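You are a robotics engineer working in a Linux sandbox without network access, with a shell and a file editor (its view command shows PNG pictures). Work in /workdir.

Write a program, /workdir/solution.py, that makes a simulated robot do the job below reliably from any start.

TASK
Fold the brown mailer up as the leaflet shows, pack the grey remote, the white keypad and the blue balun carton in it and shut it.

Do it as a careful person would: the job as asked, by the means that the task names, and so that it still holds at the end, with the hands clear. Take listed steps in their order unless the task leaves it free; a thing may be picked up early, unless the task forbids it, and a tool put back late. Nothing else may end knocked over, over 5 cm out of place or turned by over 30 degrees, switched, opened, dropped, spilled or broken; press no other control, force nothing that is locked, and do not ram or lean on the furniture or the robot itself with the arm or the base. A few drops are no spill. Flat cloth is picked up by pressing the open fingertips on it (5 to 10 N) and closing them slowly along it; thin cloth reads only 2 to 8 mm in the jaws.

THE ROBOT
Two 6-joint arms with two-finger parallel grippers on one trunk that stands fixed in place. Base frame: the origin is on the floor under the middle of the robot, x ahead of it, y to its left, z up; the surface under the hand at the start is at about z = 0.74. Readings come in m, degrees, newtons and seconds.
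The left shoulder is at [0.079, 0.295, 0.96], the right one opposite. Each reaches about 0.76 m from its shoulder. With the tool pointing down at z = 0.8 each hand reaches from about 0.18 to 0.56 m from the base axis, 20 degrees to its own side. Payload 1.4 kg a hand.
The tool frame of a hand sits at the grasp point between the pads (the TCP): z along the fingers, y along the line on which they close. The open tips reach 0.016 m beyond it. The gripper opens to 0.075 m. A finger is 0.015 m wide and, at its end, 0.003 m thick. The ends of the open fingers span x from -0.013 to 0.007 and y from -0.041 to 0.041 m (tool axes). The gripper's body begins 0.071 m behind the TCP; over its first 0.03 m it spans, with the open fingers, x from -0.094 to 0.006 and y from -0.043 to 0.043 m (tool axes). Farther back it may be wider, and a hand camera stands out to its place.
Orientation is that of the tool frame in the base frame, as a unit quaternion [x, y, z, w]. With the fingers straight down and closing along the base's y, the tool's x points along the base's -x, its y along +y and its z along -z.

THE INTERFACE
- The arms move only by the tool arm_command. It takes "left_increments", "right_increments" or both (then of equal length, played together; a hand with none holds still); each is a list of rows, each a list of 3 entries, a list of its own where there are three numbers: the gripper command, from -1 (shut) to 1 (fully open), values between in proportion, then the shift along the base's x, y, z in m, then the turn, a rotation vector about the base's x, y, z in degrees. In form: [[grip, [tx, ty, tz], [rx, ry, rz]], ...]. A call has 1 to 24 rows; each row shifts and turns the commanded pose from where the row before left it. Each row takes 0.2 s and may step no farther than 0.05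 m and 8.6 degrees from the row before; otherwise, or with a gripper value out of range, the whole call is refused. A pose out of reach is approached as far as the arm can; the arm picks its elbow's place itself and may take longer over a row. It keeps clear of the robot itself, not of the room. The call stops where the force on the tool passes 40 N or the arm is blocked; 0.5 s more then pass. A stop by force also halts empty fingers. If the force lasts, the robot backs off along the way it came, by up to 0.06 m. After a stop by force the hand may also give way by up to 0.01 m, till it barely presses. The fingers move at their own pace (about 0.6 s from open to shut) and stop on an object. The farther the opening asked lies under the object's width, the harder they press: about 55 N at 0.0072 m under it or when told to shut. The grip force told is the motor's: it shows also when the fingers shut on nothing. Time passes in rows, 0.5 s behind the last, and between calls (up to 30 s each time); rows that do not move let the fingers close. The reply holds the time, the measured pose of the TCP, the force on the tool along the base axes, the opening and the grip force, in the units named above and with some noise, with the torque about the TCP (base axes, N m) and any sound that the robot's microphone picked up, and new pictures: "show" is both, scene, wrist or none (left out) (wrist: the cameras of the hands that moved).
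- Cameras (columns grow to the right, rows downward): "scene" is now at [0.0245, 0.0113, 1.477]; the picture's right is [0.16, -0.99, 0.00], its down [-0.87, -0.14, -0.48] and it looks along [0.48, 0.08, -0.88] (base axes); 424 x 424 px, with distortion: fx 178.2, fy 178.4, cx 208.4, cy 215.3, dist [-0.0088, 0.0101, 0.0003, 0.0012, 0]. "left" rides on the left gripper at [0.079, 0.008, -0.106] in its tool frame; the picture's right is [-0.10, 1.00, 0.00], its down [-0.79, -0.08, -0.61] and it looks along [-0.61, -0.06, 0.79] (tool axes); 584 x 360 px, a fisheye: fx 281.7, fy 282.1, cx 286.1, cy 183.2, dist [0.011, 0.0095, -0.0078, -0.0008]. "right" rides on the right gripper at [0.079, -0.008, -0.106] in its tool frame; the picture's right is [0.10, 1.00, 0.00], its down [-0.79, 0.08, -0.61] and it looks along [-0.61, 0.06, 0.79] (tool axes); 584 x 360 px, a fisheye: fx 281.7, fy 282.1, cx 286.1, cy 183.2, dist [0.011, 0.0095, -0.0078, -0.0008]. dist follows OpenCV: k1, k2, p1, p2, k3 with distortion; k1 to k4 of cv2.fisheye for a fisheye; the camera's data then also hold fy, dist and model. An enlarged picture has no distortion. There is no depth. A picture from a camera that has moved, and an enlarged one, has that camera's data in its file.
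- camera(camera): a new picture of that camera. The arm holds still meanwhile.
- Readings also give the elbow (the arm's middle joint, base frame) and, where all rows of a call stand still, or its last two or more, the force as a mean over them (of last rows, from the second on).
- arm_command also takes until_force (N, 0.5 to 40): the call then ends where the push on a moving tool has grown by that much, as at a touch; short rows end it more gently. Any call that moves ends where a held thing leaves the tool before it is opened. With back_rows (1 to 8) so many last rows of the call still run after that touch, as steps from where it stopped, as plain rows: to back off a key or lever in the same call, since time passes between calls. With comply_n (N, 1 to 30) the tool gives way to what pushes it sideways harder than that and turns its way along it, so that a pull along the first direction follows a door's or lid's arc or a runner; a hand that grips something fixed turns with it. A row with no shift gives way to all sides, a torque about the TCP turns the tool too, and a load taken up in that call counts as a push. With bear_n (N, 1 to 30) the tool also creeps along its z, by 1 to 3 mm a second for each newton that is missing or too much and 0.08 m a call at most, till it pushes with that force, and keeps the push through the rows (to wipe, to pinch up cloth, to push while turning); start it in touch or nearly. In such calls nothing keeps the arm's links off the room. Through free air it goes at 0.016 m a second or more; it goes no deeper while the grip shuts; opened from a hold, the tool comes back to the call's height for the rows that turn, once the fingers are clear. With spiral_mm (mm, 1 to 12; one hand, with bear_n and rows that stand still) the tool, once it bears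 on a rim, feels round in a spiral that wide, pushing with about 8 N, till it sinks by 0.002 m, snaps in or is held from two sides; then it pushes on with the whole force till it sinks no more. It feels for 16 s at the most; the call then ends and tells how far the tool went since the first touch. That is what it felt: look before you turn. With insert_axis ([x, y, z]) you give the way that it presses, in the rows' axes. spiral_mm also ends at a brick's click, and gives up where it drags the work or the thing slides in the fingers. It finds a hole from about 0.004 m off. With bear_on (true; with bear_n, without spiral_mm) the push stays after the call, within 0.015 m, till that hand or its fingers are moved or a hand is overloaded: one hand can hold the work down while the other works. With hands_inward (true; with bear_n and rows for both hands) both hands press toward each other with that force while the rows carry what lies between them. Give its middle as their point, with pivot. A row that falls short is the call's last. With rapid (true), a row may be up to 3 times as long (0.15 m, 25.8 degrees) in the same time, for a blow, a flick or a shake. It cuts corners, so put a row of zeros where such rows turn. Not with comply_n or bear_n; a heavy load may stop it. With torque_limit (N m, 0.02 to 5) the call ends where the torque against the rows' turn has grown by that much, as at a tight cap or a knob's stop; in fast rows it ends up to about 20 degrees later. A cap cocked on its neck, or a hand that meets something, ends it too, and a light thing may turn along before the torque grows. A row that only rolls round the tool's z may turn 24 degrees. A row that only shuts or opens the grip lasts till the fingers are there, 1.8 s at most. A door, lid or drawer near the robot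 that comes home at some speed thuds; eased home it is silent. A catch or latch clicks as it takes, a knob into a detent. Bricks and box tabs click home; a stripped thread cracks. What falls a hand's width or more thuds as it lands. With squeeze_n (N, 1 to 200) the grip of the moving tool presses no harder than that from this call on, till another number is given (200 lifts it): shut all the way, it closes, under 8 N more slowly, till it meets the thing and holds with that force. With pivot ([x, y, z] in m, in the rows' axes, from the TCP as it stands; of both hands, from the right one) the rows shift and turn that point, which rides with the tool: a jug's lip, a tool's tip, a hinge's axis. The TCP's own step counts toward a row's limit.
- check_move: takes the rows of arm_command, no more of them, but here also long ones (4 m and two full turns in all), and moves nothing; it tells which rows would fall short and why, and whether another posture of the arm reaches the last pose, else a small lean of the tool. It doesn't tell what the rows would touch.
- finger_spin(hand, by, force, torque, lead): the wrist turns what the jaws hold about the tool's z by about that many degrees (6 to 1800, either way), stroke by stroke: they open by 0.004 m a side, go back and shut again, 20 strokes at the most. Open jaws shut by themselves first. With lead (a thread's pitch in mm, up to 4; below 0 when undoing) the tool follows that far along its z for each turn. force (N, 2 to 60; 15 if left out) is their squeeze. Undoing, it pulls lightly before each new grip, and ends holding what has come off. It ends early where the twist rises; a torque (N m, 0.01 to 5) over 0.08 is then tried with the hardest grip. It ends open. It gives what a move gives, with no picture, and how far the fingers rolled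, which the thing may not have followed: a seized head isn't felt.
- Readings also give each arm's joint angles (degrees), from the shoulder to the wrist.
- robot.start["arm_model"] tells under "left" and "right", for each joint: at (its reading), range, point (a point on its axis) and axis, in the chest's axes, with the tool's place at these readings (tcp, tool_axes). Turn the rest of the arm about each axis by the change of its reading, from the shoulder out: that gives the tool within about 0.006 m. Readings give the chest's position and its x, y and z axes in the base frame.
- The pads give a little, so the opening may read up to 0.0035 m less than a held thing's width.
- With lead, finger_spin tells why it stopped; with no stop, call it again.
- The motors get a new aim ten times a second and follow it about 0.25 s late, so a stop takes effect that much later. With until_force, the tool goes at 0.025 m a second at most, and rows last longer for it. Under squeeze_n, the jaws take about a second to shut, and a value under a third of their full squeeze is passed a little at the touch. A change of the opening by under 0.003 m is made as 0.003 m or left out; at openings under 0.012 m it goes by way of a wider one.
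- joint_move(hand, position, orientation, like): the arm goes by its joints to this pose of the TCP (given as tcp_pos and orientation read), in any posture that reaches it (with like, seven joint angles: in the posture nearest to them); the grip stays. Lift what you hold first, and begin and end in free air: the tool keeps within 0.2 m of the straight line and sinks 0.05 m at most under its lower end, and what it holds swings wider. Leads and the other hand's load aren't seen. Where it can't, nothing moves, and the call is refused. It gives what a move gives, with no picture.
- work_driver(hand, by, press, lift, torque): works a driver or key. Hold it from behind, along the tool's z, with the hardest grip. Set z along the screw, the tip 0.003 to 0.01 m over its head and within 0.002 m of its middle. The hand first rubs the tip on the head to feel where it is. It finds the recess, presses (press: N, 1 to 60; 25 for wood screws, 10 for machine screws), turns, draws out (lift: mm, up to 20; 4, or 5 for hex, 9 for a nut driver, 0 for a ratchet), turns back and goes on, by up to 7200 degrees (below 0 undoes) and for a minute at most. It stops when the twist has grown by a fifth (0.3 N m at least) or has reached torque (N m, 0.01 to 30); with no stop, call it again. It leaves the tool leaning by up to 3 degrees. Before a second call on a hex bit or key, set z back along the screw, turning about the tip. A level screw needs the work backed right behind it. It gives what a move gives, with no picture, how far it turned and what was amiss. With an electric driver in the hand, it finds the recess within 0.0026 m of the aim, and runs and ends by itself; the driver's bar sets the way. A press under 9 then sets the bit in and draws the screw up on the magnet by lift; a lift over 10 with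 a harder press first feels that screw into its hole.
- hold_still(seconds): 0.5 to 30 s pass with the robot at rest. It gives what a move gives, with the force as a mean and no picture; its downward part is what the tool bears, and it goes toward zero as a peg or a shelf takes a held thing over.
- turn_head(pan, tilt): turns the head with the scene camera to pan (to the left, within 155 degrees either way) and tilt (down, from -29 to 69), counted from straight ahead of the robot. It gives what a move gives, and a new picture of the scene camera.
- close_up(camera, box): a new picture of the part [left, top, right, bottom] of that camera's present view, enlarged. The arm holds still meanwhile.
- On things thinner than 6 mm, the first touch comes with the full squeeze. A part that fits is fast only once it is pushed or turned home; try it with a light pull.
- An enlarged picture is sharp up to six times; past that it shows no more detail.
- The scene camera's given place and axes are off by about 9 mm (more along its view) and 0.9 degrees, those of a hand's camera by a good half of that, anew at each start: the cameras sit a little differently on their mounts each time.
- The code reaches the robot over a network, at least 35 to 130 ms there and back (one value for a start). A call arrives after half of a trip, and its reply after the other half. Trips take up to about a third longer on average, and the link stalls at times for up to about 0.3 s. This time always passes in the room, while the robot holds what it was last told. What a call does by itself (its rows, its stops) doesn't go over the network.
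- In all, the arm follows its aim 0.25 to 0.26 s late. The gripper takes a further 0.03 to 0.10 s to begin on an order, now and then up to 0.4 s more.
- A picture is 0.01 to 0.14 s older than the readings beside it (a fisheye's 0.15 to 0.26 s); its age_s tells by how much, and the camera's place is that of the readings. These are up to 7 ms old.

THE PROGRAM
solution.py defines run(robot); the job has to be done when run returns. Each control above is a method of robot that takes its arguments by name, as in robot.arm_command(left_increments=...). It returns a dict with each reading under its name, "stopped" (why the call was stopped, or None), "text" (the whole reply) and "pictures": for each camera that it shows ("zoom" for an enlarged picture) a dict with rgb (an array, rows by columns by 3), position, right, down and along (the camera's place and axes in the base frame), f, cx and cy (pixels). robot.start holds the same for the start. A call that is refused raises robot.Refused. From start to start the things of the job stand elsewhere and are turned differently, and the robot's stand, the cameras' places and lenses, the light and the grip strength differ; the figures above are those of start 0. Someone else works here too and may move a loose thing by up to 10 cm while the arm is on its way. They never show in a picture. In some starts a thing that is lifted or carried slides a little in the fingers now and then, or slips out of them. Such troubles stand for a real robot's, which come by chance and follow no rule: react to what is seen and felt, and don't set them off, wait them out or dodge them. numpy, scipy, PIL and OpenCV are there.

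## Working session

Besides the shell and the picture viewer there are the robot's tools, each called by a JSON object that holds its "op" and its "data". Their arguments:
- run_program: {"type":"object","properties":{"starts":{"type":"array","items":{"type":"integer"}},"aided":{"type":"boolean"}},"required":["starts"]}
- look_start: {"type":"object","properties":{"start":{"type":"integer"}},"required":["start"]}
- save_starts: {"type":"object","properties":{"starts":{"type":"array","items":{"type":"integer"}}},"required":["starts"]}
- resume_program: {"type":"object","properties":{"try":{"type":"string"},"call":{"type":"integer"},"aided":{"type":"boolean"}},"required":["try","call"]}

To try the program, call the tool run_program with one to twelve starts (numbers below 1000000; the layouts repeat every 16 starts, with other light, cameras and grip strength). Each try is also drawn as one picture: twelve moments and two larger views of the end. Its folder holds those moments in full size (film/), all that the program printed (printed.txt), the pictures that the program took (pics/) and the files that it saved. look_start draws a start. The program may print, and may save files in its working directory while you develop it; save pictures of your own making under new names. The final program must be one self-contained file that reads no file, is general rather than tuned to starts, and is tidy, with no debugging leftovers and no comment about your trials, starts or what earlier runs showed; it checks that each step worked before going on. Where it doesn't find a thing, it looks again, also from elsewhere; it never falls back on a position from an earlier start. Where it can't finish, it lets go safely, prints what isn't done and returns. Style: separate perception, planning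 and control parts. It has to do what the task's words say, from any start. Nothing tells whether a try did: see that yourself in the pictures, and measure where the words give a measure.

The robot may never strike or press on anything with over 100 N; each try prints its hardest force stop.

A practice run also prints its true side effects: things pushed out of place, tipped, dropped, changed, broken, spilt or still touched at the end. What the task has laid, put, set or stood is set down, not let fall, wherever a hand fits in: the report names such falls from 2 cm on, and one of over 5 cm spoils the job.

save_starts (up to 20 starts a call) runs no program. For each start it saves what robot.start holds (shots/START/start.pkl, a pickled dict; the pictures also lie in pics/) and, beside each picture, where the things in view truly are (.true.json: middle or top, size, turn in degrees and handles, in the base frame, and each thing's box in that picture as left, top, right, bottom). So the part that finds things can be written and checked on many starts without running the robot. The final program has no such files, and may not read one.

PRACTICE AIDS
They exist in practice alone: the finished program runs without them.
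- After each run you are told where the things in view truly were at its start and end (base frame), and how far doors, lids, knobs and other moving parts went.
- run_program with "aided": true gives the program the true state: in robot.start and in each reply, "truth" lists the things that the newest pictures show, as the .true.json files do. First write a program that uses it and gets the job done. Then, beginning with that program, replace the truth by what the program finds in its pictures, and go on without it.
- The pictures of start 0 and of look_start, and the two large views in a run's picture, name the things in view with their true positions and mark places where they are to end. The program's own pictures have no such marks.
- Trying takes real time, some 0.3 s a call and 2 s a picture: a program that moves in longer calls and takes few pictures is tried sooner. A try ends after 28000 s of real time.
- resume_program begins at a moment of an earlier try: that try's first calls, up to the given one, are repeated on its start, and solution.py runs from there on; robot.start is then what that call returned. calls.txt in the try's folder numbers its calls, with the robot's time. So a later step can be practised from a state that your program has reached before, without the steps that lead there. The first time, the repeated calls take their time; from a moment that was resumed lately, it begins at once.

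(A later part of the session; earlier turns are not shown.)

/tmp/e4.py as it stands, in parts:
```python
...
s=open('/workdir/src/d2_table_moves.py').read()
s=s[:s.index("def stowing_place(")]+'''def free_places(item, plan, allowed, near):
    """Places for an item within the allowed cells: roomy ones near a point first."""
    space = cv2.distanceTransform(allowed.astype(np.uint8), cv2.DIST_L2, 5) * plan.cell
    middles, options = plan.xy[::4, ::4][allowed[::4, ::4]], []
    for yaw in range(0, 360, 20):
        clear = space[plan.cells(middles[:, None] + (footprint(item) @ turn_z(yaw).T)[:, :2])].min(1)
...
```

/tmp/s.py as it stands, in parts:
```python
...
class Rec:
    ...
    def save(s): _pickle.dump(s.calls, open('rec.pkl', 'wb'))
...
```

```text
truly, parts that move: brown mailer left front ear turns from 90 (shut) to 0 (open) degrees: -0 at the start, -0.4 to 153.3 on the way, 89.5 at the end; brown mailer left outer wall turns from 90 (shut) to 0 (open) degrees: -0 at the start, -0 to 90.4 on the way, 89.6 at the end; brown mailer front wall turns from 90 (shut) to 0 (open) degrees: 0 at the start, 0 to 133.1 on the way, 89.4 at the end; brown mailer left wall top turns from 90 (shut) to 0 (open) degrees: 0 at the start, -0.2 to 93.1 on the way, 89.9 at the end; brown mailer left inner wall turns from 90 (shut) to 0 (open) degrees: 0 at the start, -0.5 to 109.8 on the way, 89.5 at the end; brown mailer left back ear turns from 90 (shut) to 0 (open) degrees: 0 at the start, -17.6 to 143.2 on the way, 89.5 at the end; brown mailer back wall turns from 90 (shut) to 0 (open) degrees: -0 at the start, -0 to 92.4 on the way, 90.9 at the end; brown mailer right wall top turns from 90 (shut) to 0 (open) degrees: 0 at the start, -1.1 to 99.5 on the way, 89.8 at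 the end
The mailer is folded, packed and shut.

start 52011: the program ran to its end; ended at 1357 s after 743 calls; force stops 0; side effects: none; picture: runs/133_start52011/film.png
truly, at the start (base frame, m): brown mailer middle [0.484, -0.174, 0.741], turned 16.0 degrees; grey remote middle [0.518, 0.251, 0.748], turned -117.0 degrees; brown mailer inside top [0.483, -0.17, 0.743], turned 16.0 degrees; white keypad middle [0.529, -0.367, 0.748], turned 67.0 degrees; blue balun carton middle [0.518, -0.538, 0.748], turned 6.0 degrees; brown mailer left lid wing middle [0.328, -0.033, 0.741], turned to 0.0 degrees (shut 90.0, open 0.0); brown mailer left back ear middle [0.345, -0.122, 0.741], turned to 0.0 degrees (shut 90.0, open 0.0); brown mailer left inner wall middle [0.287, -0.231, 0.741], turned to -0.0 degrees (shut 90.0, open 0.0); brown mailer left wall top middle [0.322, -0.221, 0.741], turned to -0.0 degrees (shut 90.0, open 0.0); brown mailer left front ear middle [0.393, -0.292, 0.741], turned to -0.0 degrees (shut 90.0, open 0.0); brown mailer lid middle [0.436, -0.003, 0.741], turned to -0.0 degrees (shut 90.0, open 0.0); brown mailer left outer wall middle [0.358, -0.21, 0.741], turned to -0.0 degrees (shut 90.0, open 0.0); brown mailer tuck flap middle [0.412, 0.079, 0.741], turned to -0.0 degrees (shut 90.0, open 0.0); brown mailer back wall middle [0.46, -0.088, 0.741], turned to -0.0 degrees (shut 90.0, open 0.0); brown mailer front wall middle [0.509, -0.261, 0.741], turned to 0.0 degrees (shut 90.0, open 0.0); brown mailer right lid wing middle [0.543, 0.028, 0.741], turned to 0.0 degrees (shut 90.0, open 0.0)
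truly, at the end (base frame, m): brown mailer middle [0.402, -0.039, 0.741], turned -113.0 degrees; brown mailer right wall top middle [0.365, -0.126, 0.808], turned to 90.6 degrees (shut 90.0, open 0.0); brown mailer right outer wall middle [0.364, -0.129, 0.775], turned to 89.6 degrees (shut 90.0, open 0.0); brown mailer right inner wall middle [0.367, -0.123, 0.775], turned to 88.8 degrees (shut 90.0, open 0.0); brown mailer right lid wing middle [0.369, -0.118, 0.783], turned to 92.5 degrees (shut 90.0, open 0.0); brown mailer right front ear middle [0.336, -0.114, 0.774], turned to 89.5 degrees (shut 90.0, open 0.0); brown mailer left front ear middle [0.41, 0.061, 0.774], turned to 89.5 degrees (shut 90.0, open 0.0); brown mailer lid middle [0.402, -0.039, 0.808], turned to 89.8 degrees (shut 90.0, open 0.0); brown mailer left wall top middle [0.439, 0.049, 0.809], turned to 88.8 degrees (shut 90.0, open 0.0); brown mailer back wall middle [0.454, -0.06, 0.775], turned to 90.9 degrees (shut 90.0, open 0.0); brown mailer left outer wall middle [0.44, 0.052, 0.775], turned to 89.6 degrees (shut 90.0, open 0.0); brown mailer tuck flap middle [0.352, -0.018, 0.777], turned to 89.9 degrees (shut 90.0, open 0.0); brown mailer front wall middle [0.35, -0.016, 0.775], turned to 89.4 degrees (shut 90.0, open 0.0); brown mailer left inner wall middle [0.437, 0.046, 0.776], turned to 90.6 degrees (shut 90.0, open 0.0); brown mailer left lid wing middle [0.436, 0.04, 0.783], turned to 93.5 degrees (shut 90.0, open 0.0)
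truly, parts that move: brown mailer left lid wing turns from 90 (shut) to 0 (open) degrees: 0 at the start, -0.1 to 159.1 on the way, 93.5 at the end; brown mailer left back ear turns from 90 (shut) to 0 (open) degrees: 0 at the start, -19.7 to 148.2 on the way, 89.5 at the end; brown mailer left inner wall turns from 90 (shut) to 0 (open) degrees: -0 at the start, -0 to 110.4 on the way, 90.6 at the end; brown mailer left wall top turns from 90 (shut) to 0 (open) degrees: -0 at the start, -0 to 97.2 on the way, 88.8 at the end; brown mailer left front ear turns from 90 (shut) to 0 (open) degrees: -0 at the start, -0.8 to 152.5 on the way, 89.5 at the end; brown mailer lid turns from 90 (shut) to 0 (open) degrees: -0 at the start, -6.4 to 91.5 on the way, 89.8 at the end; brown mailer left outer wall turns from 90 (shut) to 0 (open) degrees: -0 at the start, -0.4 to 90.5 on the way, 89.6 at the end; brown mailer tuck flap turns from 90 (shut) to 0 (open) degrees: -0 at the start, -0 to 134.9 on the way, 89.9 at the end
The mailer is folded, packed and shut.

start 52012: the program ran to its end; ended at 1206 s after 658 calls; force stops 0; side effects: none; picture: runs/133_start52012/film.png
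truly, at the start (base frame, m): brown mailer middle [0.489, -0.12, 0.741], turned 29.0 degrees; grey remote middle [0.414, 0.235, 0.748], turned -96.0 degrees; brown mailer inside top [0.487, -0.116, 0.743], turned 29.0 degrees; white keypad middle [0.508, -0.35, 0.748], turned -72.0 degrees; blue balun carton middle [0.38, -0.364, 0.748], turned 105.0 degrees; brown mailer left inner wall middle [0.31, -0.22, 0.741], turned to 0.0 degrees (shut 90.0, open 0.0); brown mailer left wall top middle [0.342, -0.203, 0.741], turned to -0.0 degrees (shut 90.0, open 0.0); brown mailer left outer wall middle [0.374, -0.185, 0.741], turned to -0.0 degrees (shut 90.0, open 0.0); brown mailer left front ear middle [0.428, -0.256, 0.741], turned to -0.0 degrees (shut 90.0, open 0.0); brown mailer left lid wing middle [0.304, -0.019, 0.741], turned to 0.0 degrees (shut 90.0, open 0.0); brown mailer left back ear middle [0.341, -0.101, 0.741], turned to 0.0 degrees (shut 90.0, open 0.0); brown mailer lid middle [0.401, 0.036, 0.741], turned to -0.0 degrees (shut 90.0, open 0.0); brown mailer tuck flap middle [0.36, 0.109, 0.741], turned to -0.0 degrees (shut 90.0, open 0.0); brown mailer back wall middle [0.445, -0.041, 0.741], turned to -0.0 degrees (shut 90.0, open 0.0); brown mailer front wall middle [0.533, -0.198, 0.741], turned to 0.0 degrees (shut 90.0, open 0.0); brown mailer right lid wing middle [0.499, 0.09, 0.741], turned to 0.0 degrees (shut 90.0, open 0.0)
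truly, at the end (base frame, m): brown mailer middle [0.383, -0.008, 0.741], turned -105.0 degrees; brown mailer right wall top middle [0.358, -0.1, 0.809], turned to 89.6 degrees (shut 90.0, open 0.0); brown mailer right outer wall middle [0.358, -0.103, 0.775], turned to 89.6 degrees (shut 90.0, open 0.0); brown mailer right front ear middle [0.328, -0.092, 0.774], turned to 89.5 degrees (shut 90.0, open 0.0); brown mailer right inner wall middle [0.359, -0.096, 0.776], turned to 89.8 degrees (shut 90.0, open 0.0); brown mailer right lid wing middle [0.363, -0.09, 0.782], turned to 95.0 degrees (shut 90.0, open 0.0); brown mailer left front ear middle [0.378, 0.092, 0.774], turned to 89.5 degrees (shut 90.0, open 0.0); brown mailer left wall top middle [0.408, 0.084, 0.809], turned to 89.6 degrees (shut 90.0, open 0.0); brown mailer left outer wall middle [0.409, 0.087, 0.775], turned to 89.6 degrees (shut 90.0, open 0.0); brown mailer left inner wall middle [0.407, 0.08, 0.776], turned to 89.7 degrees (shut 90.0, open 0.0); brown mailer left lid wing middle [0.407, 0.075, 0.782], turned to 92.1 degrees (shut 90.0, open 0.0); brown mailer lid middle [0.384, -0.008, 0.806], turned to 91.4 degrees (shut 90.0, open 0.0); brown mailer back wall middle [0.437, -0.023, 0.775], turned to 90.9 degrees (shut 90.0, open 0.0); brown mailer tuck flap middle [0.332, 0.006, 0.774], turned to 88.2 degrees (shut 90.0, open 0.0); brown mailer front wall middle [0.329, 0.007, 0.775], turned to 89.4 degrees (shut 90.0, open 0.0)
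truly, parts that move: brown mailer left inner wall turns from 90 (shut) to 0 (open) degrees: 0 at the start, 0 to 108.7 on the way, 89.7 at the end; brown mailer left wall top turns from 90 (shut) to 0 (open) degrees: -0 at the start, -0 to 98.7 on the way, 89.6 at the end; brown mailer left outer wall turns from 90 (shut) to 0 (open) degrees: -0 at the start, -0.5 to 90.4 on the way, 89.6 at the end; brown mailer left front ear turns from 90 (shut) to 0 (open) degrees: -0 at the start, -1.4 to 152.3 on the way, 89.5 at the end; brown mailer left lid wing turns from 90 (shut) to 0 (open) degrees: 0 at the start, -0.1 to 156.8 on the way, 92.1 at the end; brown mailer left back ear turns from 90 (shut) to 0 (open) degrees: 0 at the start, -17.6 to 147.6 on the way, 89.5 at the end; brown mailer lid turns from 90 (shut) to 0 (open) degrees: -0 at the start, -4.3 to 91.5 on the way, 91.4 at the end; brown mailer tuck flap turns from 90 (shut) to 0 (open) degrees: -0 at the start, -0.1 to 130.5 on the way, 88.2 at the end
The mailer is folded, packed and shut.

start 52013: the program ran to its end; ended at 840 s after 514 calls; force stops 0; side effects: none; picture: runs/133_start52013/film.png
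truly, at the start (base frame, m): brown mailer middle [0.365, 0.071, 0.741], turned -107.0 degrees; grey remote middle [0.529, 0.445, 0.748], turned 85.0 degrees; brown mailer inside top [0.369, 0.069, 0.743], turned -107.0 degrees; white keypad middle [0.533, -0.254, 0.748], turned -65.0 degrees; blue balun carton middle [0.399, -0.394, 0.748], turned 171.0 degrees; brown mailer front wall middle [0.279, 0.098, 0.741], turned to 0.0 degrees (shut 90.0, open 0.0); brown mailer left front ear middle [0.316, 0.212, 0.741], turned to -0.0 degrees (shut 90.0, open 0.0); brown mailer left outer wall middle [0.404, 0.197, 0.741], turned to -0.0 degrees (shut 90.0, open 0.0); brown mailer right inner wall middle [0.303, -0.125, 0.741], turned to 0.0 degrees (shut 90.0, open 0.0); brown mailer right front ear middle [0.244, -0.017, 0.741], turned to -0.0 degrees (shut 90.0, open 0.0); brown mailer left wall top middle [0.415, 0.232, 0.741], turned to 0.0 degrees (shut 90.0, open 0.0); brown mailer right wall top middle [0.314, -0.09, 0.741], turned to 0.0 degrees (shut 90.0, open 0.0); brown mailer back wall middle [0.451, 0.044, 0.741], turned to -0.0 degrees (shut 90.0, open 0.0); brown mailer right outer wall middle [0.325, -0.055, 0.741], turned to -0.0 degrees (shut 90.0, open 0.0); brown mailer left back ear middle [0.485, 0.159, 0.741], turned to 0.0 degrees (shut 90.0, open 0.0); brown mailer left inner wall middle [0.426, 0.266, 0.741], turned to 0.0 degrees (shut 90.0, open 0.0)
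truly, at the end (base frame, m): brown mailer middle [0.376, -0.004, 0.741], turned -89.0 degrees; grey remote middle [0.529, 0.445, 0.748], turned 85.0 degrees; brown mailer inside top [0.38, -0.004, 0.743], turned -89.0 degrees; white keypad middle [0.533, -0.254, 0.748], turned -65.0 degrees; blue balun carton middle [0.399, -0.394, 0.748], turned 171.0 degrees; brown mailer right lid wing middle [0.436, -0.114, 0.863], turned to 0.1 degrees (shut 90.0, open 0.0); brown mailer left lid wing middle [0.428, 0.109, 0.863], turned to 7.1 degrees (shut 90.0, open 0.0); brown mailer right wall top middle [0.378, -0.099, 0.808], turned to 90.9 degrees (shut 90.0, open 0.0); brown mailer left wall top middle [0.374, 0.091, 0.809], turned to 88.8 degrees (shut 90.0, open 0.0); brown mailer right outer wall middle [0.378, -0.102, 0.775], turned to 89.6 degrees (shut 90.0, open 0.0); brown mailer right inner wall middle [0.378, -0.095, 0.775], turned to 88.5 degrees (shut 90.0, open 0.0); brown mailer left outer wall middle [0.374, 0.095, 0.775], turned to 89.6 degrees (shut 90.0, open 0.0); brown mailer left inner wall middle [0.374, 0.087, 0.776], turned to 90.6 degrees (shut 90.0, open 0.0); brown mailer left back ear middle [0.405, 0.092, 0.774], turned to 89.5 degrees (shut 90.0, open 0.0); emitter middle [0.438, -0.58, 0.763], turned -90.0 degrees; ribbed block middle [0.438, -0.58, 0.748], turned -90.0 degrees
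truly, parts that move: brown mailer front wall turns from 90 (shut) to 0 (open) degrees: 0 at the start, -0.5 to 131.8 on the way, 89.1 at the end; brown mailer left front ear turns from 90 (shut) to 0 (open) degrees: -0 at the start, -0.1 to 154.2 on the way, 89.5 at the end; brown mailer left outer wall turns from 90 (shut) to 0 (open) degrees: -0 at the start, -0.1 to 90.4 on the way, 89.6 at the end; brown mailer right inner wall turns from 90 (shut) to 0 (open) degrees: 0 at the start, 0 to 105.2 on the way, 88.5 at the end; brown mailer right front ear turns from 90 (shut) to 0 (open) degrees: -0 at the start, -0.1 to 156.4 on the way, 89.5 at the end; brown mailer left wall top turns from 90 (shut) to 0 (open) degrees: 0 at the start, -0.2 to 94.3 on the way, 88.8 at the end; brown mailer right wall top turns from 90 (shut) to 0 (open) degrees: 0 at the start, -0.9 to 99.4 on the way, 90.9 at the end; brown mailer back wall turns from 90 (shut) to 0 (open) degrees: -0 at the start, -0 to 92.4 on the way, 89.3 at the end
Setback, the remote packed: the remote is not where the hand can take it
Setback, the remote packed: the remote is not where the hand can take it
Setback, the remote packed: the remote is not where the hand can take it
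Setback, the remote packed: the remote is not where the hand can take it
Setback, the remote packed: the remote is not where the hand can take it
Setback, the remote packed: the remote is not where the hand can take it
Setback, the remote packed: the remote is not where the hand can take it
Setback, the remote packed: the remote is not where the hand can take it
Setback, the remote packed: the remote is not where the hand can take it
Stopped (Unfinished: the remote packed). Not done: pack the items; fold the lid's tuck and wings; shut the mailer.

start 52015: the program ran to its end; ended at 1110 s after 624 calls; force stops 0; side effects: none; picture: runs/133_start52015/film.png
truly, at the start (base frame, m): brown mailer middle [0.391, -0.139, 0.741], turned -63.0 degrees; grey remote middle [0.368, 0.186, 0.748], turned 131.0 degrees; brown mailer inside top [0.395, -0.137, 0.743], turned -63.0 degrees; white keypad middle [0.377, -0.414, 0.748], turned 75.0 degrees; blue balun carton middle [0.575, -0.298, 0.748], turned -132.0 degrees; brown mailer right front ear middle [0.368, -0.286, 0.742], turned to -0.0 degrees (shut 90.0, open 0.0); brown mailer left front ear middle [0.257, -0.073, 0.742], turned to -0.0 degrees (shut 90.0, open 0.0); brown mailer left wall top middle [0.313, 0.011, 0.742], turned to 0.0 degrees (shut 90.0, open 0.0); brown mailer left outer wall middle [0.33, -0.022, 0.742], turned to 0.0 degrees (shut 90.0, open 0.0); brown mailer left inner wall middle [0.297, 0.043, 0.742], turned to 0.0 degrees (shut 90.0, open 0.0); brown mailer right outer wall middle [0.452, -0.256, 0.742], turned to 0.0 degrees (shut 90.0, open 0.0); brown mailer right wall top middle [0.469, -0.289, 0.742], turned to 0.0 degrees (shut 90.0, open 0.0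); brown mailer right inner wall middle [0.486, -0.321, 0.742], turned to 0.0 degrees (shut 90.0, open 0.0); brown mailer left back ear middle [0.415, 0.008, 0.741], turned to 0.0 degrees (shut 90.0, open 0.0); brown mailer front wall middle [0.312, -0.18, 0.742], turned to 0.0 degrees (shut 90.0, open 0.0); brown mailer right back ear middle [0.525, -0.205, 0.741], turned to 0.0 degrees (shut 90.0, open 0.0)
truly, at the end (base frame, m): brown mailer middle [0.383, -0.008, 0.741], turned -102.0 degrees; brown mailer right wall top middle [0.363, -0.1, 0.809], turned to 88.3 degrees (shut 90.0, open 0.0); brown mailer right outer wall middle [0.362, -0.104, 0.775], turned to 89.6 degrees (shut 90.0, open 0.0); brown mailer right front ear middle [0.332, -0.094, 0.774], turned to 89.5 degrees (shut 90.0, open 0.0); brown mailer right inner wall middle [0.363, -0.097, 0.776], turned to 91.1 degrees (shut 90.0, open 0.0); brown mailer right lid wing middle [0.366, -0.091, 0.781], turned to 95.1 degrees (shut 90.0, open 0.0); brown mailer left front ear middle [0.373, 0.092, 0.774], turned to 89.5 degrees (shut 90.0, open 0.0); brown mailer left wall top middle [0.404, 0.085, 0.809], turned to 89.3 degrees (shut 90.0, open 0.0); brown mailer left outer wall middle [0.404, 0.089, 0.775], turned to 89.6 degrees (shut 90.0, open 0.0); brown mailer left inner wall middle [0.403, 0.082, 0.776], turned to 90.1 degrees (shut 90.0, open 0.0); brown mailer left lid wing middle [0.403, 0.076, 0.781], turned to 92.3 degrees (shut 90.0, open 0.0); brown mailer lid middle [0.384, -0.008, 0.806], turned to 91.4 degrees (shut 90.0, open 0.0); brown mailer front wall middle [0.328, 0.005, 0.775], turned to 89.4 degrees (shut 90.0, open 0.0); brown mailer tuck flap middle [0.331, 0.004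, 0.774], turned to 88.2 degrees (shut 90.0, open 0.0); brown mailer back wall middle [0.438, -0.02, 0.775], turned to 91.0 degrees (shut 90.0, open 0.0)
truly, parts that move: brown mailer right front ear turns from 90 (shut) to 0 (open) degrees: -0 at the start, -0.6 to 149.2 on the way, 89.5 at the end; brown mailer left front ear turns from 90 (shut) to 0 (open) degrees: -0 at the start, -0.6 to 158.1 on the way, 89.5 at the end; brown mailer left wall top turns from 90 (shut) to 0 (open) degrees: 0 at the start, 0 to 92.1 on the way, 89.3 at the end; brown mailer left outer wall turns from 90 (shut) to 0 (open) degrees: 0 at the start, -0.1 to 90.5 on the way, 89.6 at the end; brown mailer left inner wall turns from 90 (shut) to 0 (open) degrees: 0 at the start, 0 to 109.1 on the way, 90.1 at the end; brown mailer right outer wall turns from 90 (shut) to 0 (open) degrees: 0 at the start, 0 to 90.4 on the way, 89.6 at the end; brown mailer right wall top turns from 90 (shut) to 0 (open) degrees: 0 at the start, -0.9 to 99.5 on the way, 88.3 at the end; brown mailer right inner wall turns from 90 (shut) to 0 (open) degrees: 0 at the start, 0 to 107.6 on the way, 91.1 at the end
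The mailer is folded, packed and shut.
```

```bash
cd /workdir && sed -n 110,200p src/f_hands.py; grep -n "def item_in_sight" -B1 -A28 src/c5_eyes.py; grep -n "def best_grip" -B22 -A22 src/d2_table_moves.py; ls runs/133_start52013/pics/*.png | tail -42 | xargs -n1 basename | tr '\n' ' '; echo;  ls runs/133_start52006/pics/*.png | sed -n 22,110p | xargs -n1 basename | tr '\n' ' '
```

```text
            self.rest(side)
            if found:
                return

    def _come_over(self, side, item, pitches):
        """Brings the open hand over an item. Gives the item's place and the grip for it."""
        place = self.eyes.items.get(item)
        grip = place and best_grip(self.room(side), place, pitches, 0)
        if grip is None:
            raise Setback(f'the {item} is not where the hand can take it')
        self.go(side, OPEN, (place @ grip).shifted(85 * UP), settle=False)
        return place, grip

    def _come_round(self, side, item, pitches):
        """Lowers the open fingers on either side of an item, and looks on the way in case it is moved meanwhile."""
        arms, eyes = self.arms, self.eyes
        for chances_left in (3, 2, 1, 0):
            place, _ = self._come_over(side, item, pitches)
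            if not eyes.item_below(side, item):
                self.rest(side)
                eyes.find_items([item])
            if chances_left and item in eyes.items and norm(eyes.items[item].p - place.p) > 25:
                continue
            place, grip = self._come_over(side, item, pitches)
            arms.move(side, (place @ grip).shifted(22 * UP))
            arms.settle(side)
            arms.touch(side, 22)
            height = arms.tool(side).p[2] - (place @ grip).p[2]
            arms.follow(side, (place @ grip).shifted((height + 3.5) * UP))
            moved = chances_left > 1 and eyes.item_below(side, item, 0.7) and norm(eyes.items[item].p - place.p) > 14
            if height < 6 and not moved:
                return place, grip
            arms.shift(side, 50 * UP, speed=FAST)
        raise Setback(f'a finger came down on something beside the {item}')

    def take(self, side, item, pitches=(0,)):
        """Grips an item across its width and lifts it a little."""
        arms = self.arms
        place, grip = self._come_round(side, item, pitches)
        arms.follow(side, 0, squeeze_n=25)
        if not -6 < arms.gap(side) - ITEMS[item][1] < 3:
            arms.follow(side, OPEN, squeeze_n=200)
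            raise Setback(f'the jaws did not shut across the {item}')
        del self.eyes.items[item]
        self.load = (side, item, place, grip)
        self.carry((place @ grip).shifted(32 * UP), speed=100)

    def carry(self, *path, speed=150, **options):
        side, item, _, grip = self.load
        try:
            ended = self.arms.move(side, *path, speed=speed, holding=True, **options)
            if self.arms.gap(side) < ITEMS[item][1] - 8:
                raise Setback(f'the {item} has slipped out of the fingers')
            return ended
        except Setback:
            if self.arms.gap(side) < ITEMS[item][1] - 8:
                self.eyes.note_fall(item, self.arms.tool(side) @ grip.inverse())
                self.load = None
                self.arms.follow(side, 30, squeeze_n=200)
            raise

    def put_down(self, place):
        side, item, _, grip = self.load
        self.carry(*level_path(side, self.arms.aim[side], (place @ grip).shifted(32 * UP)))
        self.carry((place @ grip).shifted(10 * UP), speed=SLOW)
        self.arms.touch(side, 10, 7, holding=True)
        self.load = None
        self.arms.follow(side, min(OPEN, ITEMS[item][1] + 18), squeeze_n=200)
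        self.arms.shift(side, 60 * UP, speed=FAST)
        self.eyes.items[item] = self.eyes.last_places[item] = place

    def put_in(self, level):
        """Lays the held item on the pile in the mailer."""
        side, item = self.load[:2]
        arms, poses = self.arms, self.poses(side)
        beside, height = poses.packing(62, 300, -20), 27 + level * ITEM_HEIGHT
        self.carry(*level_path(side, arms.aim[side], beside), poses.packing(112, 195, -15), poses.packing(112, 0, -15))
        arms.settle(side)
        self.carry(poses.packing(100), speed=SLOW)
        for _ in range(2):
            if self.carry(poses.packing(height), speed=CREEP, until_force=10):
                break
        way_out = [poses.packing(80), poses.packing(108, 0, -15), poses.packing(112, 195, -15), poses.packing(112, 300, -30)]
        if arms.tool(side).p[2] - poses.packing(height).p[2] > 8:
            self.carry(*way_out[1:])
            raise Setback(f'something is in the way of the {item}')
        self.load = None
        arms.follow(side, arms.gap(side) + 8, squeeze_n=200)
        arms.move(side, *way_out, speed=150)

    # Holding the mailer
152-
153:    def item_in_sight(self, side, item):
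154-        """Looks for an item all over the picture of a hand's camera."""
155-        view = self.hand_view(side)
156-        return any(self._note_item(item, find_item(view, item, near, least))
157-                   for near, least in zip(rough_places(view, item), (0.7, 0.75)))
158-
159-    def look_inside(self):
160-        return contents(self.look(), self.place)
161-
162-    def obstacles(self):
163-        points = [mailer_points(self.place, self.folds)] if self.place else []
164-        points += [place(footprint(item) + ITEM_HEIGHT * UP) for item, place in self.items.items()]
165-        return np.vstack(points + [self.fence])
126-        cells = plan.cells(goal(footprint(item, 15)))
127-        reach = min(norm((goal.p - shoulder(side))[:2]) for side in SIDES)
128-        gap = min(item_gap(item, {**places, item: goal}), 50)
129-        return gap + 400 * free[cells].mean() - 80 * reserved[cells].mean() - 0.1 * reach
130-
131-    return max((80 * vec(cos(a), sin(a), 0) for a in range(0, 360, 20)), key=merit)
132-
133-
134-def grips(pitches):
135-    """Tool poses in an item's frame that take it across its width, with the fingertips just over what it lies on."""
136-    for pitch in pitches:
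137-        for flip in (0, 180):
138-            R = turn_z(flip) @ turn((0, pitch, 0)) @ DOWN
139-            yield Pose(R, 9.5 * UP - R @ (0, 0, TIP - 5)), pitch
140-
141-
142-def grip_room(room, tool):
143-    """How easily an arm comes down to a pose at an item; under 0 it cannot."""
144-    margin = min(joint_margin(room.side, tool), joint_margin(room.side, tool.shifted(90 * UP)))
145-    return min(room.clearance(tool.shifted(45 * UP)) - 4, 4 * margin, 2 * body_clearance(arm_balls(room.side, tool, OPEN)), 20)
146-
147-
148:def best_grip(room, place, pitches=(0,), least=6):
149-    """The best grip on an item at place, or None."""
150-    options = [(grip_room(room, place @ grip) - 0.25 * abs(pitch), grip) for grip, pitch in grips(pitches)]
151-    score, grip = max(options, key=lambda option: option[0])
152-    return grip if score > least else None
153-
154-
155-def level_path(side, start, goal):
156-    """Poses that carry a level item from start to goal, turning it the way and at the time that suit the arm best."""
157-    swing, times = Pose(goal.R @ start.R.T).yaw, np.linspace(0, 1, 9)[1:-1]
158-    paths = [[Pose(turn_z(angle * t ** lag) @ start.R, start.p + t * (goal.p - start.p)) for t in times] + [goal]
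159-             for angle in (swing, swing - 360 * np.sign(swing)) for lag in (3, 1, 0.4)]
160-    return max(paths, key=lambda path: min(12, *(joint_margin(side, pose) for pose in path)))
161-
162-
163-def free_places(item, plan, allowed, near):
164-    """Places for an item within the allowed cells: roomy ones near a point first."""
165-    space = cv2.distanceTransform(allowed.astype(np.uint8), cv2.DIST_L2, 5) * plan.cell
166-    middles, options = plan.xy[::4, ::4][allowed[::4, ::4]], []
167-    for yaw in range(0, 360, 20):
168-        clear = space[plan.cells(middles[:, None] + (footprint(item) @ turn_z(yaw).T)[:, :2])].min(1)
169-        scores = 6 * np.minimum(clear, 16) - np.linalg.norm(middles - near, axis=1)
170-        options += [(score, *middle, yaw) for score, middle in zip(scores[clear > 4], middles[clear > 4])]
503_zoom.png 504_zoom.png 507_left.png 509_zoom.png 510_zoom.png 511_zoom.png 512_zoom.png 515_zoom.png 516_zoom.png 517_zoom.png 518_zoom.png 519_zoom.png 522_left.png 524_zoom.png 525_zoom.png 526_zoom.png 527_zoom.png 531_zoom.png 532_zoom.png 533_zoom.png 534_zoom.png 535_zoom.png 538_left.png 540_zoom.png 541_zoom.png 542_zoom.png 543_zoom.png 546_zoom.png 547_zoom.png 548_zoom.png 549_zoom.png 550_zoom.png 553_left.png 555_zoom.png 556_zoom.png 557_zoom.png 558_zoom.png 561_zoom.png 562_zoom.png 563_zoom.png 564_zoom.png 565_zoom.png 
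048_left.png 052_left.png 055_left.png 059_left.png 062_zoom.png 064_zoom.png 065_zoom.png 066_zoom.png 067_zoom.png 069_zoom.png 070_zoom.png 071_zoom.png 072_zoom.png 076_right.png 080_left.png 092_left.png 104_zoom.png 105_zoom.png 106_zoom.png 107_zoom.png 108_zoom.png 109_zoom.png 110_zoom.png 111_zoom.png 115_right.png 119_right.png 121_zoom.png 122_zoom.png 123_zoom.png 124_zoom.png 128_zoom.png 129_zoom.png 130_zoom.png 131_zoom.png 132_zoom.png 133_zoom.png 134_zoom.png 135_zoom.png 139_right.png 142_right.png 145_zoom.png 146_zoom.png 147_zoom.png 148_zoom.png 151_zoom.png 152_zoom.png 153_zoom.png 154_zoom.png 155_zoom.png 156_zoom.png 158_zoom.png 159_zoom.png 162_right.png 166_right.png 170_left.png 174_left.png 177_zoom.png 178_zoom.png 179_zoom.png 180_zoom.png 181_zoom.png 182_zoom.png 183_zoom.png 184_zoom.png 188_right.png 191_right.png 194_zoom.png 195_zoom.png 196_zoom.png 197_zoom.png 200_zoom.png 201_zoom.png 202_zoom.png 203_zoom.png 204_zoom.png 205_zoom.png 206_zoom.png 207_zoom.png 211_right.png 214_right.png 216_zoom.png 217_zoom.png 218_zoom.png 219_zoom.png 223_zoom.png 224_zoom.png 225_zoom.png 226_zoom.png 227_zoom.png 
```

```bash
cd /workdir && sed -n 60,152p src/c5_eyes.py; python3 - <<'EOF'
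from PIL import Image, ImageDraw
def sheet(fs,out,S=(400,300),n=3):
    sh=Image.new('RGB',(S[0]*n,S[1]*((len(fs)+n-1)//n)))
    for k,f in enumerate(fs):
        im=Image.open('runs/'+f).convert('RGB'); im.thumbnail(S)
        ImageDraw.Draw(im).text((3,3),f[9:14]+f[-14:],fill=(255,0,0))
        sh.paste(im,((k%n)*S[0],(k//n)*S[1]))
    sh.save(out)
a='133_start52013/pics/'; b='133_start52006/pics/'
sheet([a+'503_zoom.png',a+'507_left.png',a+'509_zoom.png',a+'510_zoom.png',a+'511_zoom.png',a+'512_zoom.png',b+'115_right.png',b+'119_right.png',b+'142_right.png'],'/tmp/s.png')
EOF
```

```text
        """With a slight fold in its back crease, the mailer may have tipped onto the lid."""
        fit = Tracker(view).fit(self.place, guesses, ranges, far)
        if not self.may_tip or fit[2] > 0.9:
            return fit
        tipped = [{**guess, 'floor': angle, 'back': angle} for guess in guesses for angle in (6.0, 11.0, 16.0)]
        return max(fit, Tracker(view).fit(self.place, tipped, ranges, far), key=lambda fit: fit[2])

    def look(self, *outcomes, loose=None):
        """Fits the mailer to a new picture. Outcomes are folds that may have come about; loose ones have a range."""
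        guesses = [{**self.folds, 'floor': 0.0, **outcome, **self.set_folds} for outcome in outcomes or [{}]]
        corners = np.vstack([mailer_corners(self.place, folds) for folds in guesses])
        swaying = 'lid' if 'back' in self.set_folds else 'back'
        if self.may_tip:
            loose = {'back': (0, 32), **(loose or {})}
        elif self.folds['back'] > 8 and guesses[0]['lid'] < 45:
            loose = {swaying: (guesses[0][swaying] - 12, guesses[0][swaying] + 12), **(loose or {})}
        for far in (False, True):
            view = self.scene_view(corners, 150 if far else 40)
            place, folds, quality = self._fit(view, guesses, loose or {}, far)
            if quality > 0.62:
                self.place, self.folds = flat_pose(*place.p[:2], place.yaw), {**folds, **self.set_folds}
                return view
        raise Setback('the mailer does not look as it should')

    def look_at_lid(self, side):
        """From above, a shut lid and a raised one look much the same; a hand's camera beside the mailer tells them apart."""
        outcomes = [{'lid': lid, 'tuck': tuck} for lid, tuck in ((72, 102), (90, 88), (72, 75), (55, 55), (36, 77))]
        before = self.folds
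        self.look(*outcomes)
        self.folds, guesses = before, [{**before, **outcome} for outcome in outcomes]
        _, folds, quality = Tracker(self.hand_view(side)).fit(self.place, guesses, {'lid': (20, 93), 'tuck': (40, 116)})
        if quality < 0.6:
            raise Setback('the lid does not look as it should')
        self.folds = folds

    def settle_folds(self, folds):
        """Notes folds that are locked from now on."""
        self.set_folds.update(folds)
        self.folds.update(folds)

    def calibrate(self, sightings):
        """Works out the errors of arms and cameras from the hands' views (side, read tool, view) of the flat blank."""
        for side in SIDES:
            self.mounts[side] = locate_mount([view for s, _, view in sightings if s == side], self.mounts[side])
        matched = []
        for side, tool, view in sightings:
            view.camera = self.arms.errors[side].true(tool) @ self.mounts[side]
            matched.append((side, tool, view, locate_camera(view, self.place)[1]))
        before, view = self.place, self.look()
        if norm(self.place.p - before.p) > 3 or abs(wrap(self.place.yaw - before.yaw)) > 1:
            raise Setback('the mailer was moved while the hands looked at it')
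        errors, place, misfit = fit_arms(matched, self.mounts, self.place)
        if misfit > 1.0:
            raise Setback('the pictures of the hands do not agree')
        self.place, self.calibrated = place, True
        self._align_head(view)
        return errors

    def _note_item(self, item, place):
        """Keeps an item's place, unless there is none or it lies within the folded mailer."""
        local = place and self.place.inverse()(place.p[None])
        if place is None or self.set_folds and (np.abs(local[0, :2]) < (HALF_WIDTH, HALF_DEPTH + 30)).all():
            return False
        on_blank = self.folds['front'] < 20 and on_card(local)
        self.items[item] = self.last_places[item] = flat_pose(*place.p[:2], place.yaw, TABLE_Z + CARD * on_blank)
        return True

    def note_fall(self, item, held):
        """Notes where an item was held when it slipped."""
        self.fallen, self.last_places[item] = item, flat_pose(*held.p[:2], held.yaw)

    def find_items(self, items):
        """Looks over the whole table for these items, and then closely at each. Gives the view of the table."""
        view = self.scene_view(WHOLE_TABLE, 0)
        for item in items:
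            self.items.pop(item, None)
            for near, least in zip(rough_places(view, item), (0.62, 0.73, 0.73)):
                if self._note_item(item, find_item(self.scene_view(near[None], 150), item, near, least)):
                    break
        return view

    def survey(self):
        self.plan, self.free = free_table(self.find_items(ITEMS), self.items)
        self.fence = fence_points(self.plan, self.free)

    def front_edge(self):
        """How far ahead the table's top begins."""
        return np.median(self.plan.xy[self.free.argmax(0), 0, 0][self.free.any(0)])

    def item_below(self, side, item, least=0.52):
        """Looks with a hand's camera for an item near where it was seen."""
        return self._note_item(item, find_item(self.hand_view(side), item, self.items[item].p, least))
```

View /tmp/s.png

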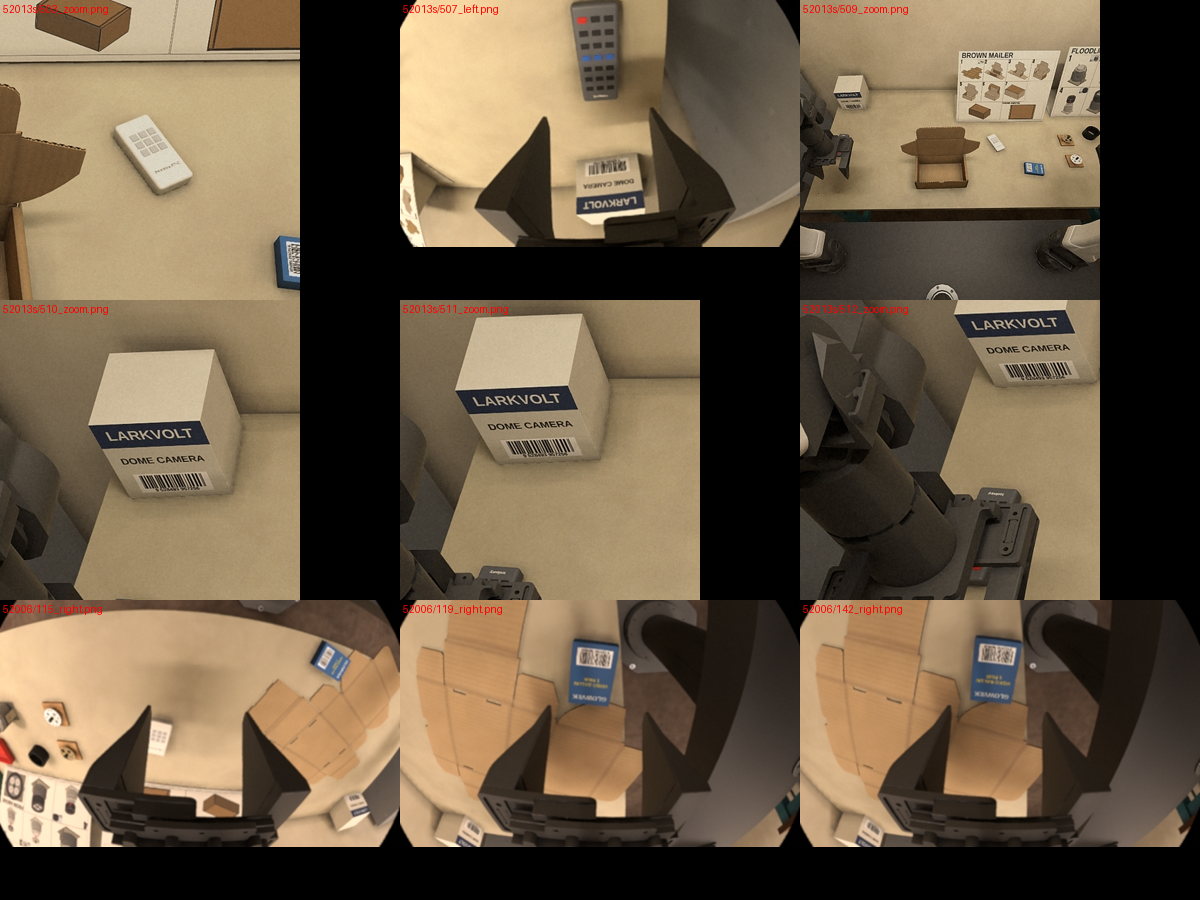

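```bash
cd /workdir && grep -n "^def \|^class " src/c3_table.py src/c1_vision.py | cut -c1-120; sed -n '/^def rough_places/,/^def free_table/p' src/c3_table.py | head -120; sed -n 1,50p src/c5_eyes.py; grep -n "def aside_pose" -A6 src/*.py;  grep -n "def rest_pose" -A6 src/*.py; cat dev/mk.sh; ls dev
```

```text
src/c3_table.py:7:def ramp(values, zero, one):
src/c3_table.py:11:class Plan:
src/c3_table.py:84:def table_plan(view, height):
src/c3_table.py:88:def find_blank(view):
src/c3_table.py:96:def item_likeness(plan, item):
src/c3_table.py:109:def fit_item(view, plan, item, about, yaws):
src/c3_table.py:119:def rough_places(view, item):
src/c3_table.py:128:def find_item(view, item, near, least):
src/c3_table.py:136:def contents(view, place):
src/c3_table.py:148:def free_table(view, items):
src/c1_vision.py:7:def rows_unit(v):
src/c1_vision.py:11:def rows_dot(a, b):
src/c1_vision.py:15:def sample(image, pixels):
src/c1_vision.py:24:def given_camera(picture):
src/c1_vision.py:29:class View:
src/c1_vision.py:80:def find_edges(image, pixels, normals, reach, least):
src/c1_vision.py:91:def solve(residuals, guess, spread, soft, start=None):
src/c1_vision.py:109:def make_rim(spacing):
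src/c1_vision.py:124:def panel_depths(frames, eye, points):
src/c1_vision.py:136:class Rim:
src/c1_vision.py:162:def outline_match(view, points, across, camera, reach):
src/c1_vision.py:170:def locate_camera(view, place):
def rough_places(view, item):
    """The points of the table that look most like an item, the best first."""
    plan = table_plan(view, ITEM_HEIGHT / 2).on_table()
    while True:
        point = fit_item(view, plan, item, view.camera.p, range(0, 180, 10))[0].p
        yield point
        plan.leave_out(np.linalg.norm(plan.xy - point[:2], axis=2) < 70)


def find_item(view, item, near, least):
    """An item that lies near a point and stands out by at least so much, or None. Its x runs along its length."""
    plan = Plan(view, near[:2] - 170, near[:2] + 170, ITEM_HEIGHT / 2, 2).on_table()
    place, _ = fit_item(view, plan, item, near, range(0, 180, 10))
    place, contrast = fit_item(view, plan, item, place.p, place.yaw + np.arange(-7, 8))
    return place if contrast > least else None


def contents(view, place):
    """How many square millimetres of each item's colour show through the open top of the mailer."""
    x, y = np.meshgrid(np.arange(-88, 89, 2.0), np.arange(-54, 55, 2.0))
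    pixels = view.pixels(place(np.dstack([x, y, np.full(x.shape, LID_HINGE[2])])))
    redness, yellowness, light = (sample(layer, pixels) for layer in (view.redness, view.yellowness, view.light))
    card = yellowness > np.percentile(yellowness, 60) - 0.1
    foreign = yellowness < np.median(yellowness[card]) - 0.2
    blue, bright = redness < np.median(redness[card]) - 0.5, light > np.percentile(light[card], 80) + 0.15
    colours = {'remote': ~blue & ~bright, 'keypad': ~blue & bright, 'balun carton': blue}
    return {item: 4 * (foreign & colour).sum() for item, colour in colours.items()}


def free_table(view, items):


# ---------------------------------------------------------------------------
# Perception: what is known of the scene
# ---------------------------------------------------------------------------

WHOLE_TABLE = np.array([(300, 540, TABLE_Z), (300, -640, TABLE_Z), (800, 0, TABLE_Z)])


class Eyes:
    """Takes the pictures and keeps what they last showed of the mailer, the items and the table."""

    def __init__(self, robot, arms):
        self.robot, self.arms = robot, arms
        self.mounts = {s: arms.read_tool(s).inverse() @ given_camera(robot.start['pictures'][HAND_NAME[s]]) for s in SIDES}
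        self.head, self.correction, self.calibrated = None, Pose(), False
        self.place, self.folds, self.set_folds, self.may_tip = None, dict.fromkeys(PANELS, 0.0), {}, False
        self.items, self.last_places, self.fallen = {}, {}, None
        self.plan, self.free, self.fence = None, None, np.empty((0, 3))

    def turn_head(self, pan=0, tilt=60):
        self.head = View(self.robot.turn_head(pan=pan, tilt=tilt)['pictures']['scene'])

    def _balls(self, side, margin):
        return arm_balls(side, self.arms.tool(side), self.arms.gap(side)) + (0, 0, 0, margin)

    def scene_view(self, points, margin):
        """An enlarged picture of the head's camera that takes in these points and a margin round them."""
        camera, size = self.head.camera @ self.correction, self.head.light.shape[0]
        pixels = self.head.pixels(points, camera)
        half = np.ptp(pixels, axis=0).max() / 2 + margin * self.head.focus[0] / norm(points.mean(0) - camera.p)
        half = np.clip(half, size / 13, size / 2 - 1)
        middle = np.clip((pixels.min(0) + pixels.max(0)) / 2, half, size - 1 - half)
        box = [int(edge) for edge in (*(middle - half), *(middle + half))]
        picture = self.robot.close_up(camera='scene', box=box)['pictures']['zoom']
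        return View(picture, given_camera(picture) @ self.correction, np.vstack([self._balls(s, 8) for s in SIDES]))

    def hand_view(self, side):
        self.arms.wait(1.0)
        picture = self.robot.camera(camera=HAND_NAME[side])['pictures'][HAND_NAME[side]]
        return View(picture, self.arms.tool(side) @ self.mounts[side], self._balls(side, -3)[:2 * len(FINGER_BALLS)])

    def find_blank(self):
        place = find_blank(self.scene_view(WHOLE_TABLE, 0))
        if place is None:
            raise Setback('the flat mailer is not to be seen')
        self.place = place
        if not self.calibrated:
            view = self.scene_view(mailer_corners(place, self.folds), 40)
            self.place = Tracker(view).fit(place, [self.folds], {})[0]
src/d1_routes.py:15:def aside_pose(side):
src/d1_routes.py-16-    return Pose(DOWN, (240, -480 * side, 960))
src/d1_routes.py-17-
src/d1_routes.py-18-
src/d1_routes.py-19-def lookouts(side):
src/d1_routes.py-20-    """Poses from which a hand's camera sees its half of the table, and round the mailer."""
src/d1_routes.py-21-    return [rest_pose(side), Pose(pointing(30 * side, 10), (440, -320 * side, 930))]
src/d1_routes.py:11:def rest_pose(side):
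src/d1_routes.py-12-    return Pose(DOWN, (300, -330 * side, 930))
src/d1_routes.py-13-
src/d1_routes.py-14-
src/d1_routes.py-15-def aside_pose(side):
src/d1_routes.py-16-    return Pose(DOWN, (240, -480 * side, 960))
src/d1_routes.py-17-
#!/bin/bash
# mk.sh UPTO [statefile|-] [extra files]
cd /workdir; U=${1:-99}; S=${2:--}; shift; shift
( cat src/*.py dev/rec.py dev/wrap.py; echo "UPTO=$U"; if [ "$S" = - ]; then echo "STATE=None"; else echo "STATE='$(cat $S)'"; fi; [ $# -gt 0 ] && cat "$@" ) > solution.py; python3 -m py_compile solution.py
cab.py
cal48.pkl
cal49.pkl
cal8.py
ck.py
dq-1.npy
dq1.npy
dr.py
e1.py
e2.py
e3.py
e4.py
e5.py
e6.py
e7.py
endcheck.py
exp.py
g1.py
it.py
it2.py
iv.pkl
iv.py
iv3.py
kin.py
l.sh
lastdefs.py
lf.py
lib0.py
lk.py
ll.sh
mk.sh
model0.py
mont.py
off.py
pm.py
rec.py
rp.py
s.py
s1.py
sh.py
sh2.py
slips.py
sub.py
sv.py
t1.py
t10.py
t2.py
t3.py
t4.py
t5.py
t6.py
t7.py
t8.py
t9.py
tr.py
unused.py
util.py
v1.py
v2.py
v3.py
v4.py
v5.py
v6.py
v7.py
v8.py
v9.py
vb.py
w1.py
w10.py
w11.py
w12.py
w13.py
w2.py
w3.py
w4.py
w5.py
w6.py
w7.py
w8.py
w9.py
wrap.py
x1.py
x2.py
x3.py
x4.py
x5.py
x6.py
x7.py
x_bad.py
x_heap.py
x_peel.py
x_rest.py
x_shut.py
x_wing.py
xh.py
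xl.py
```

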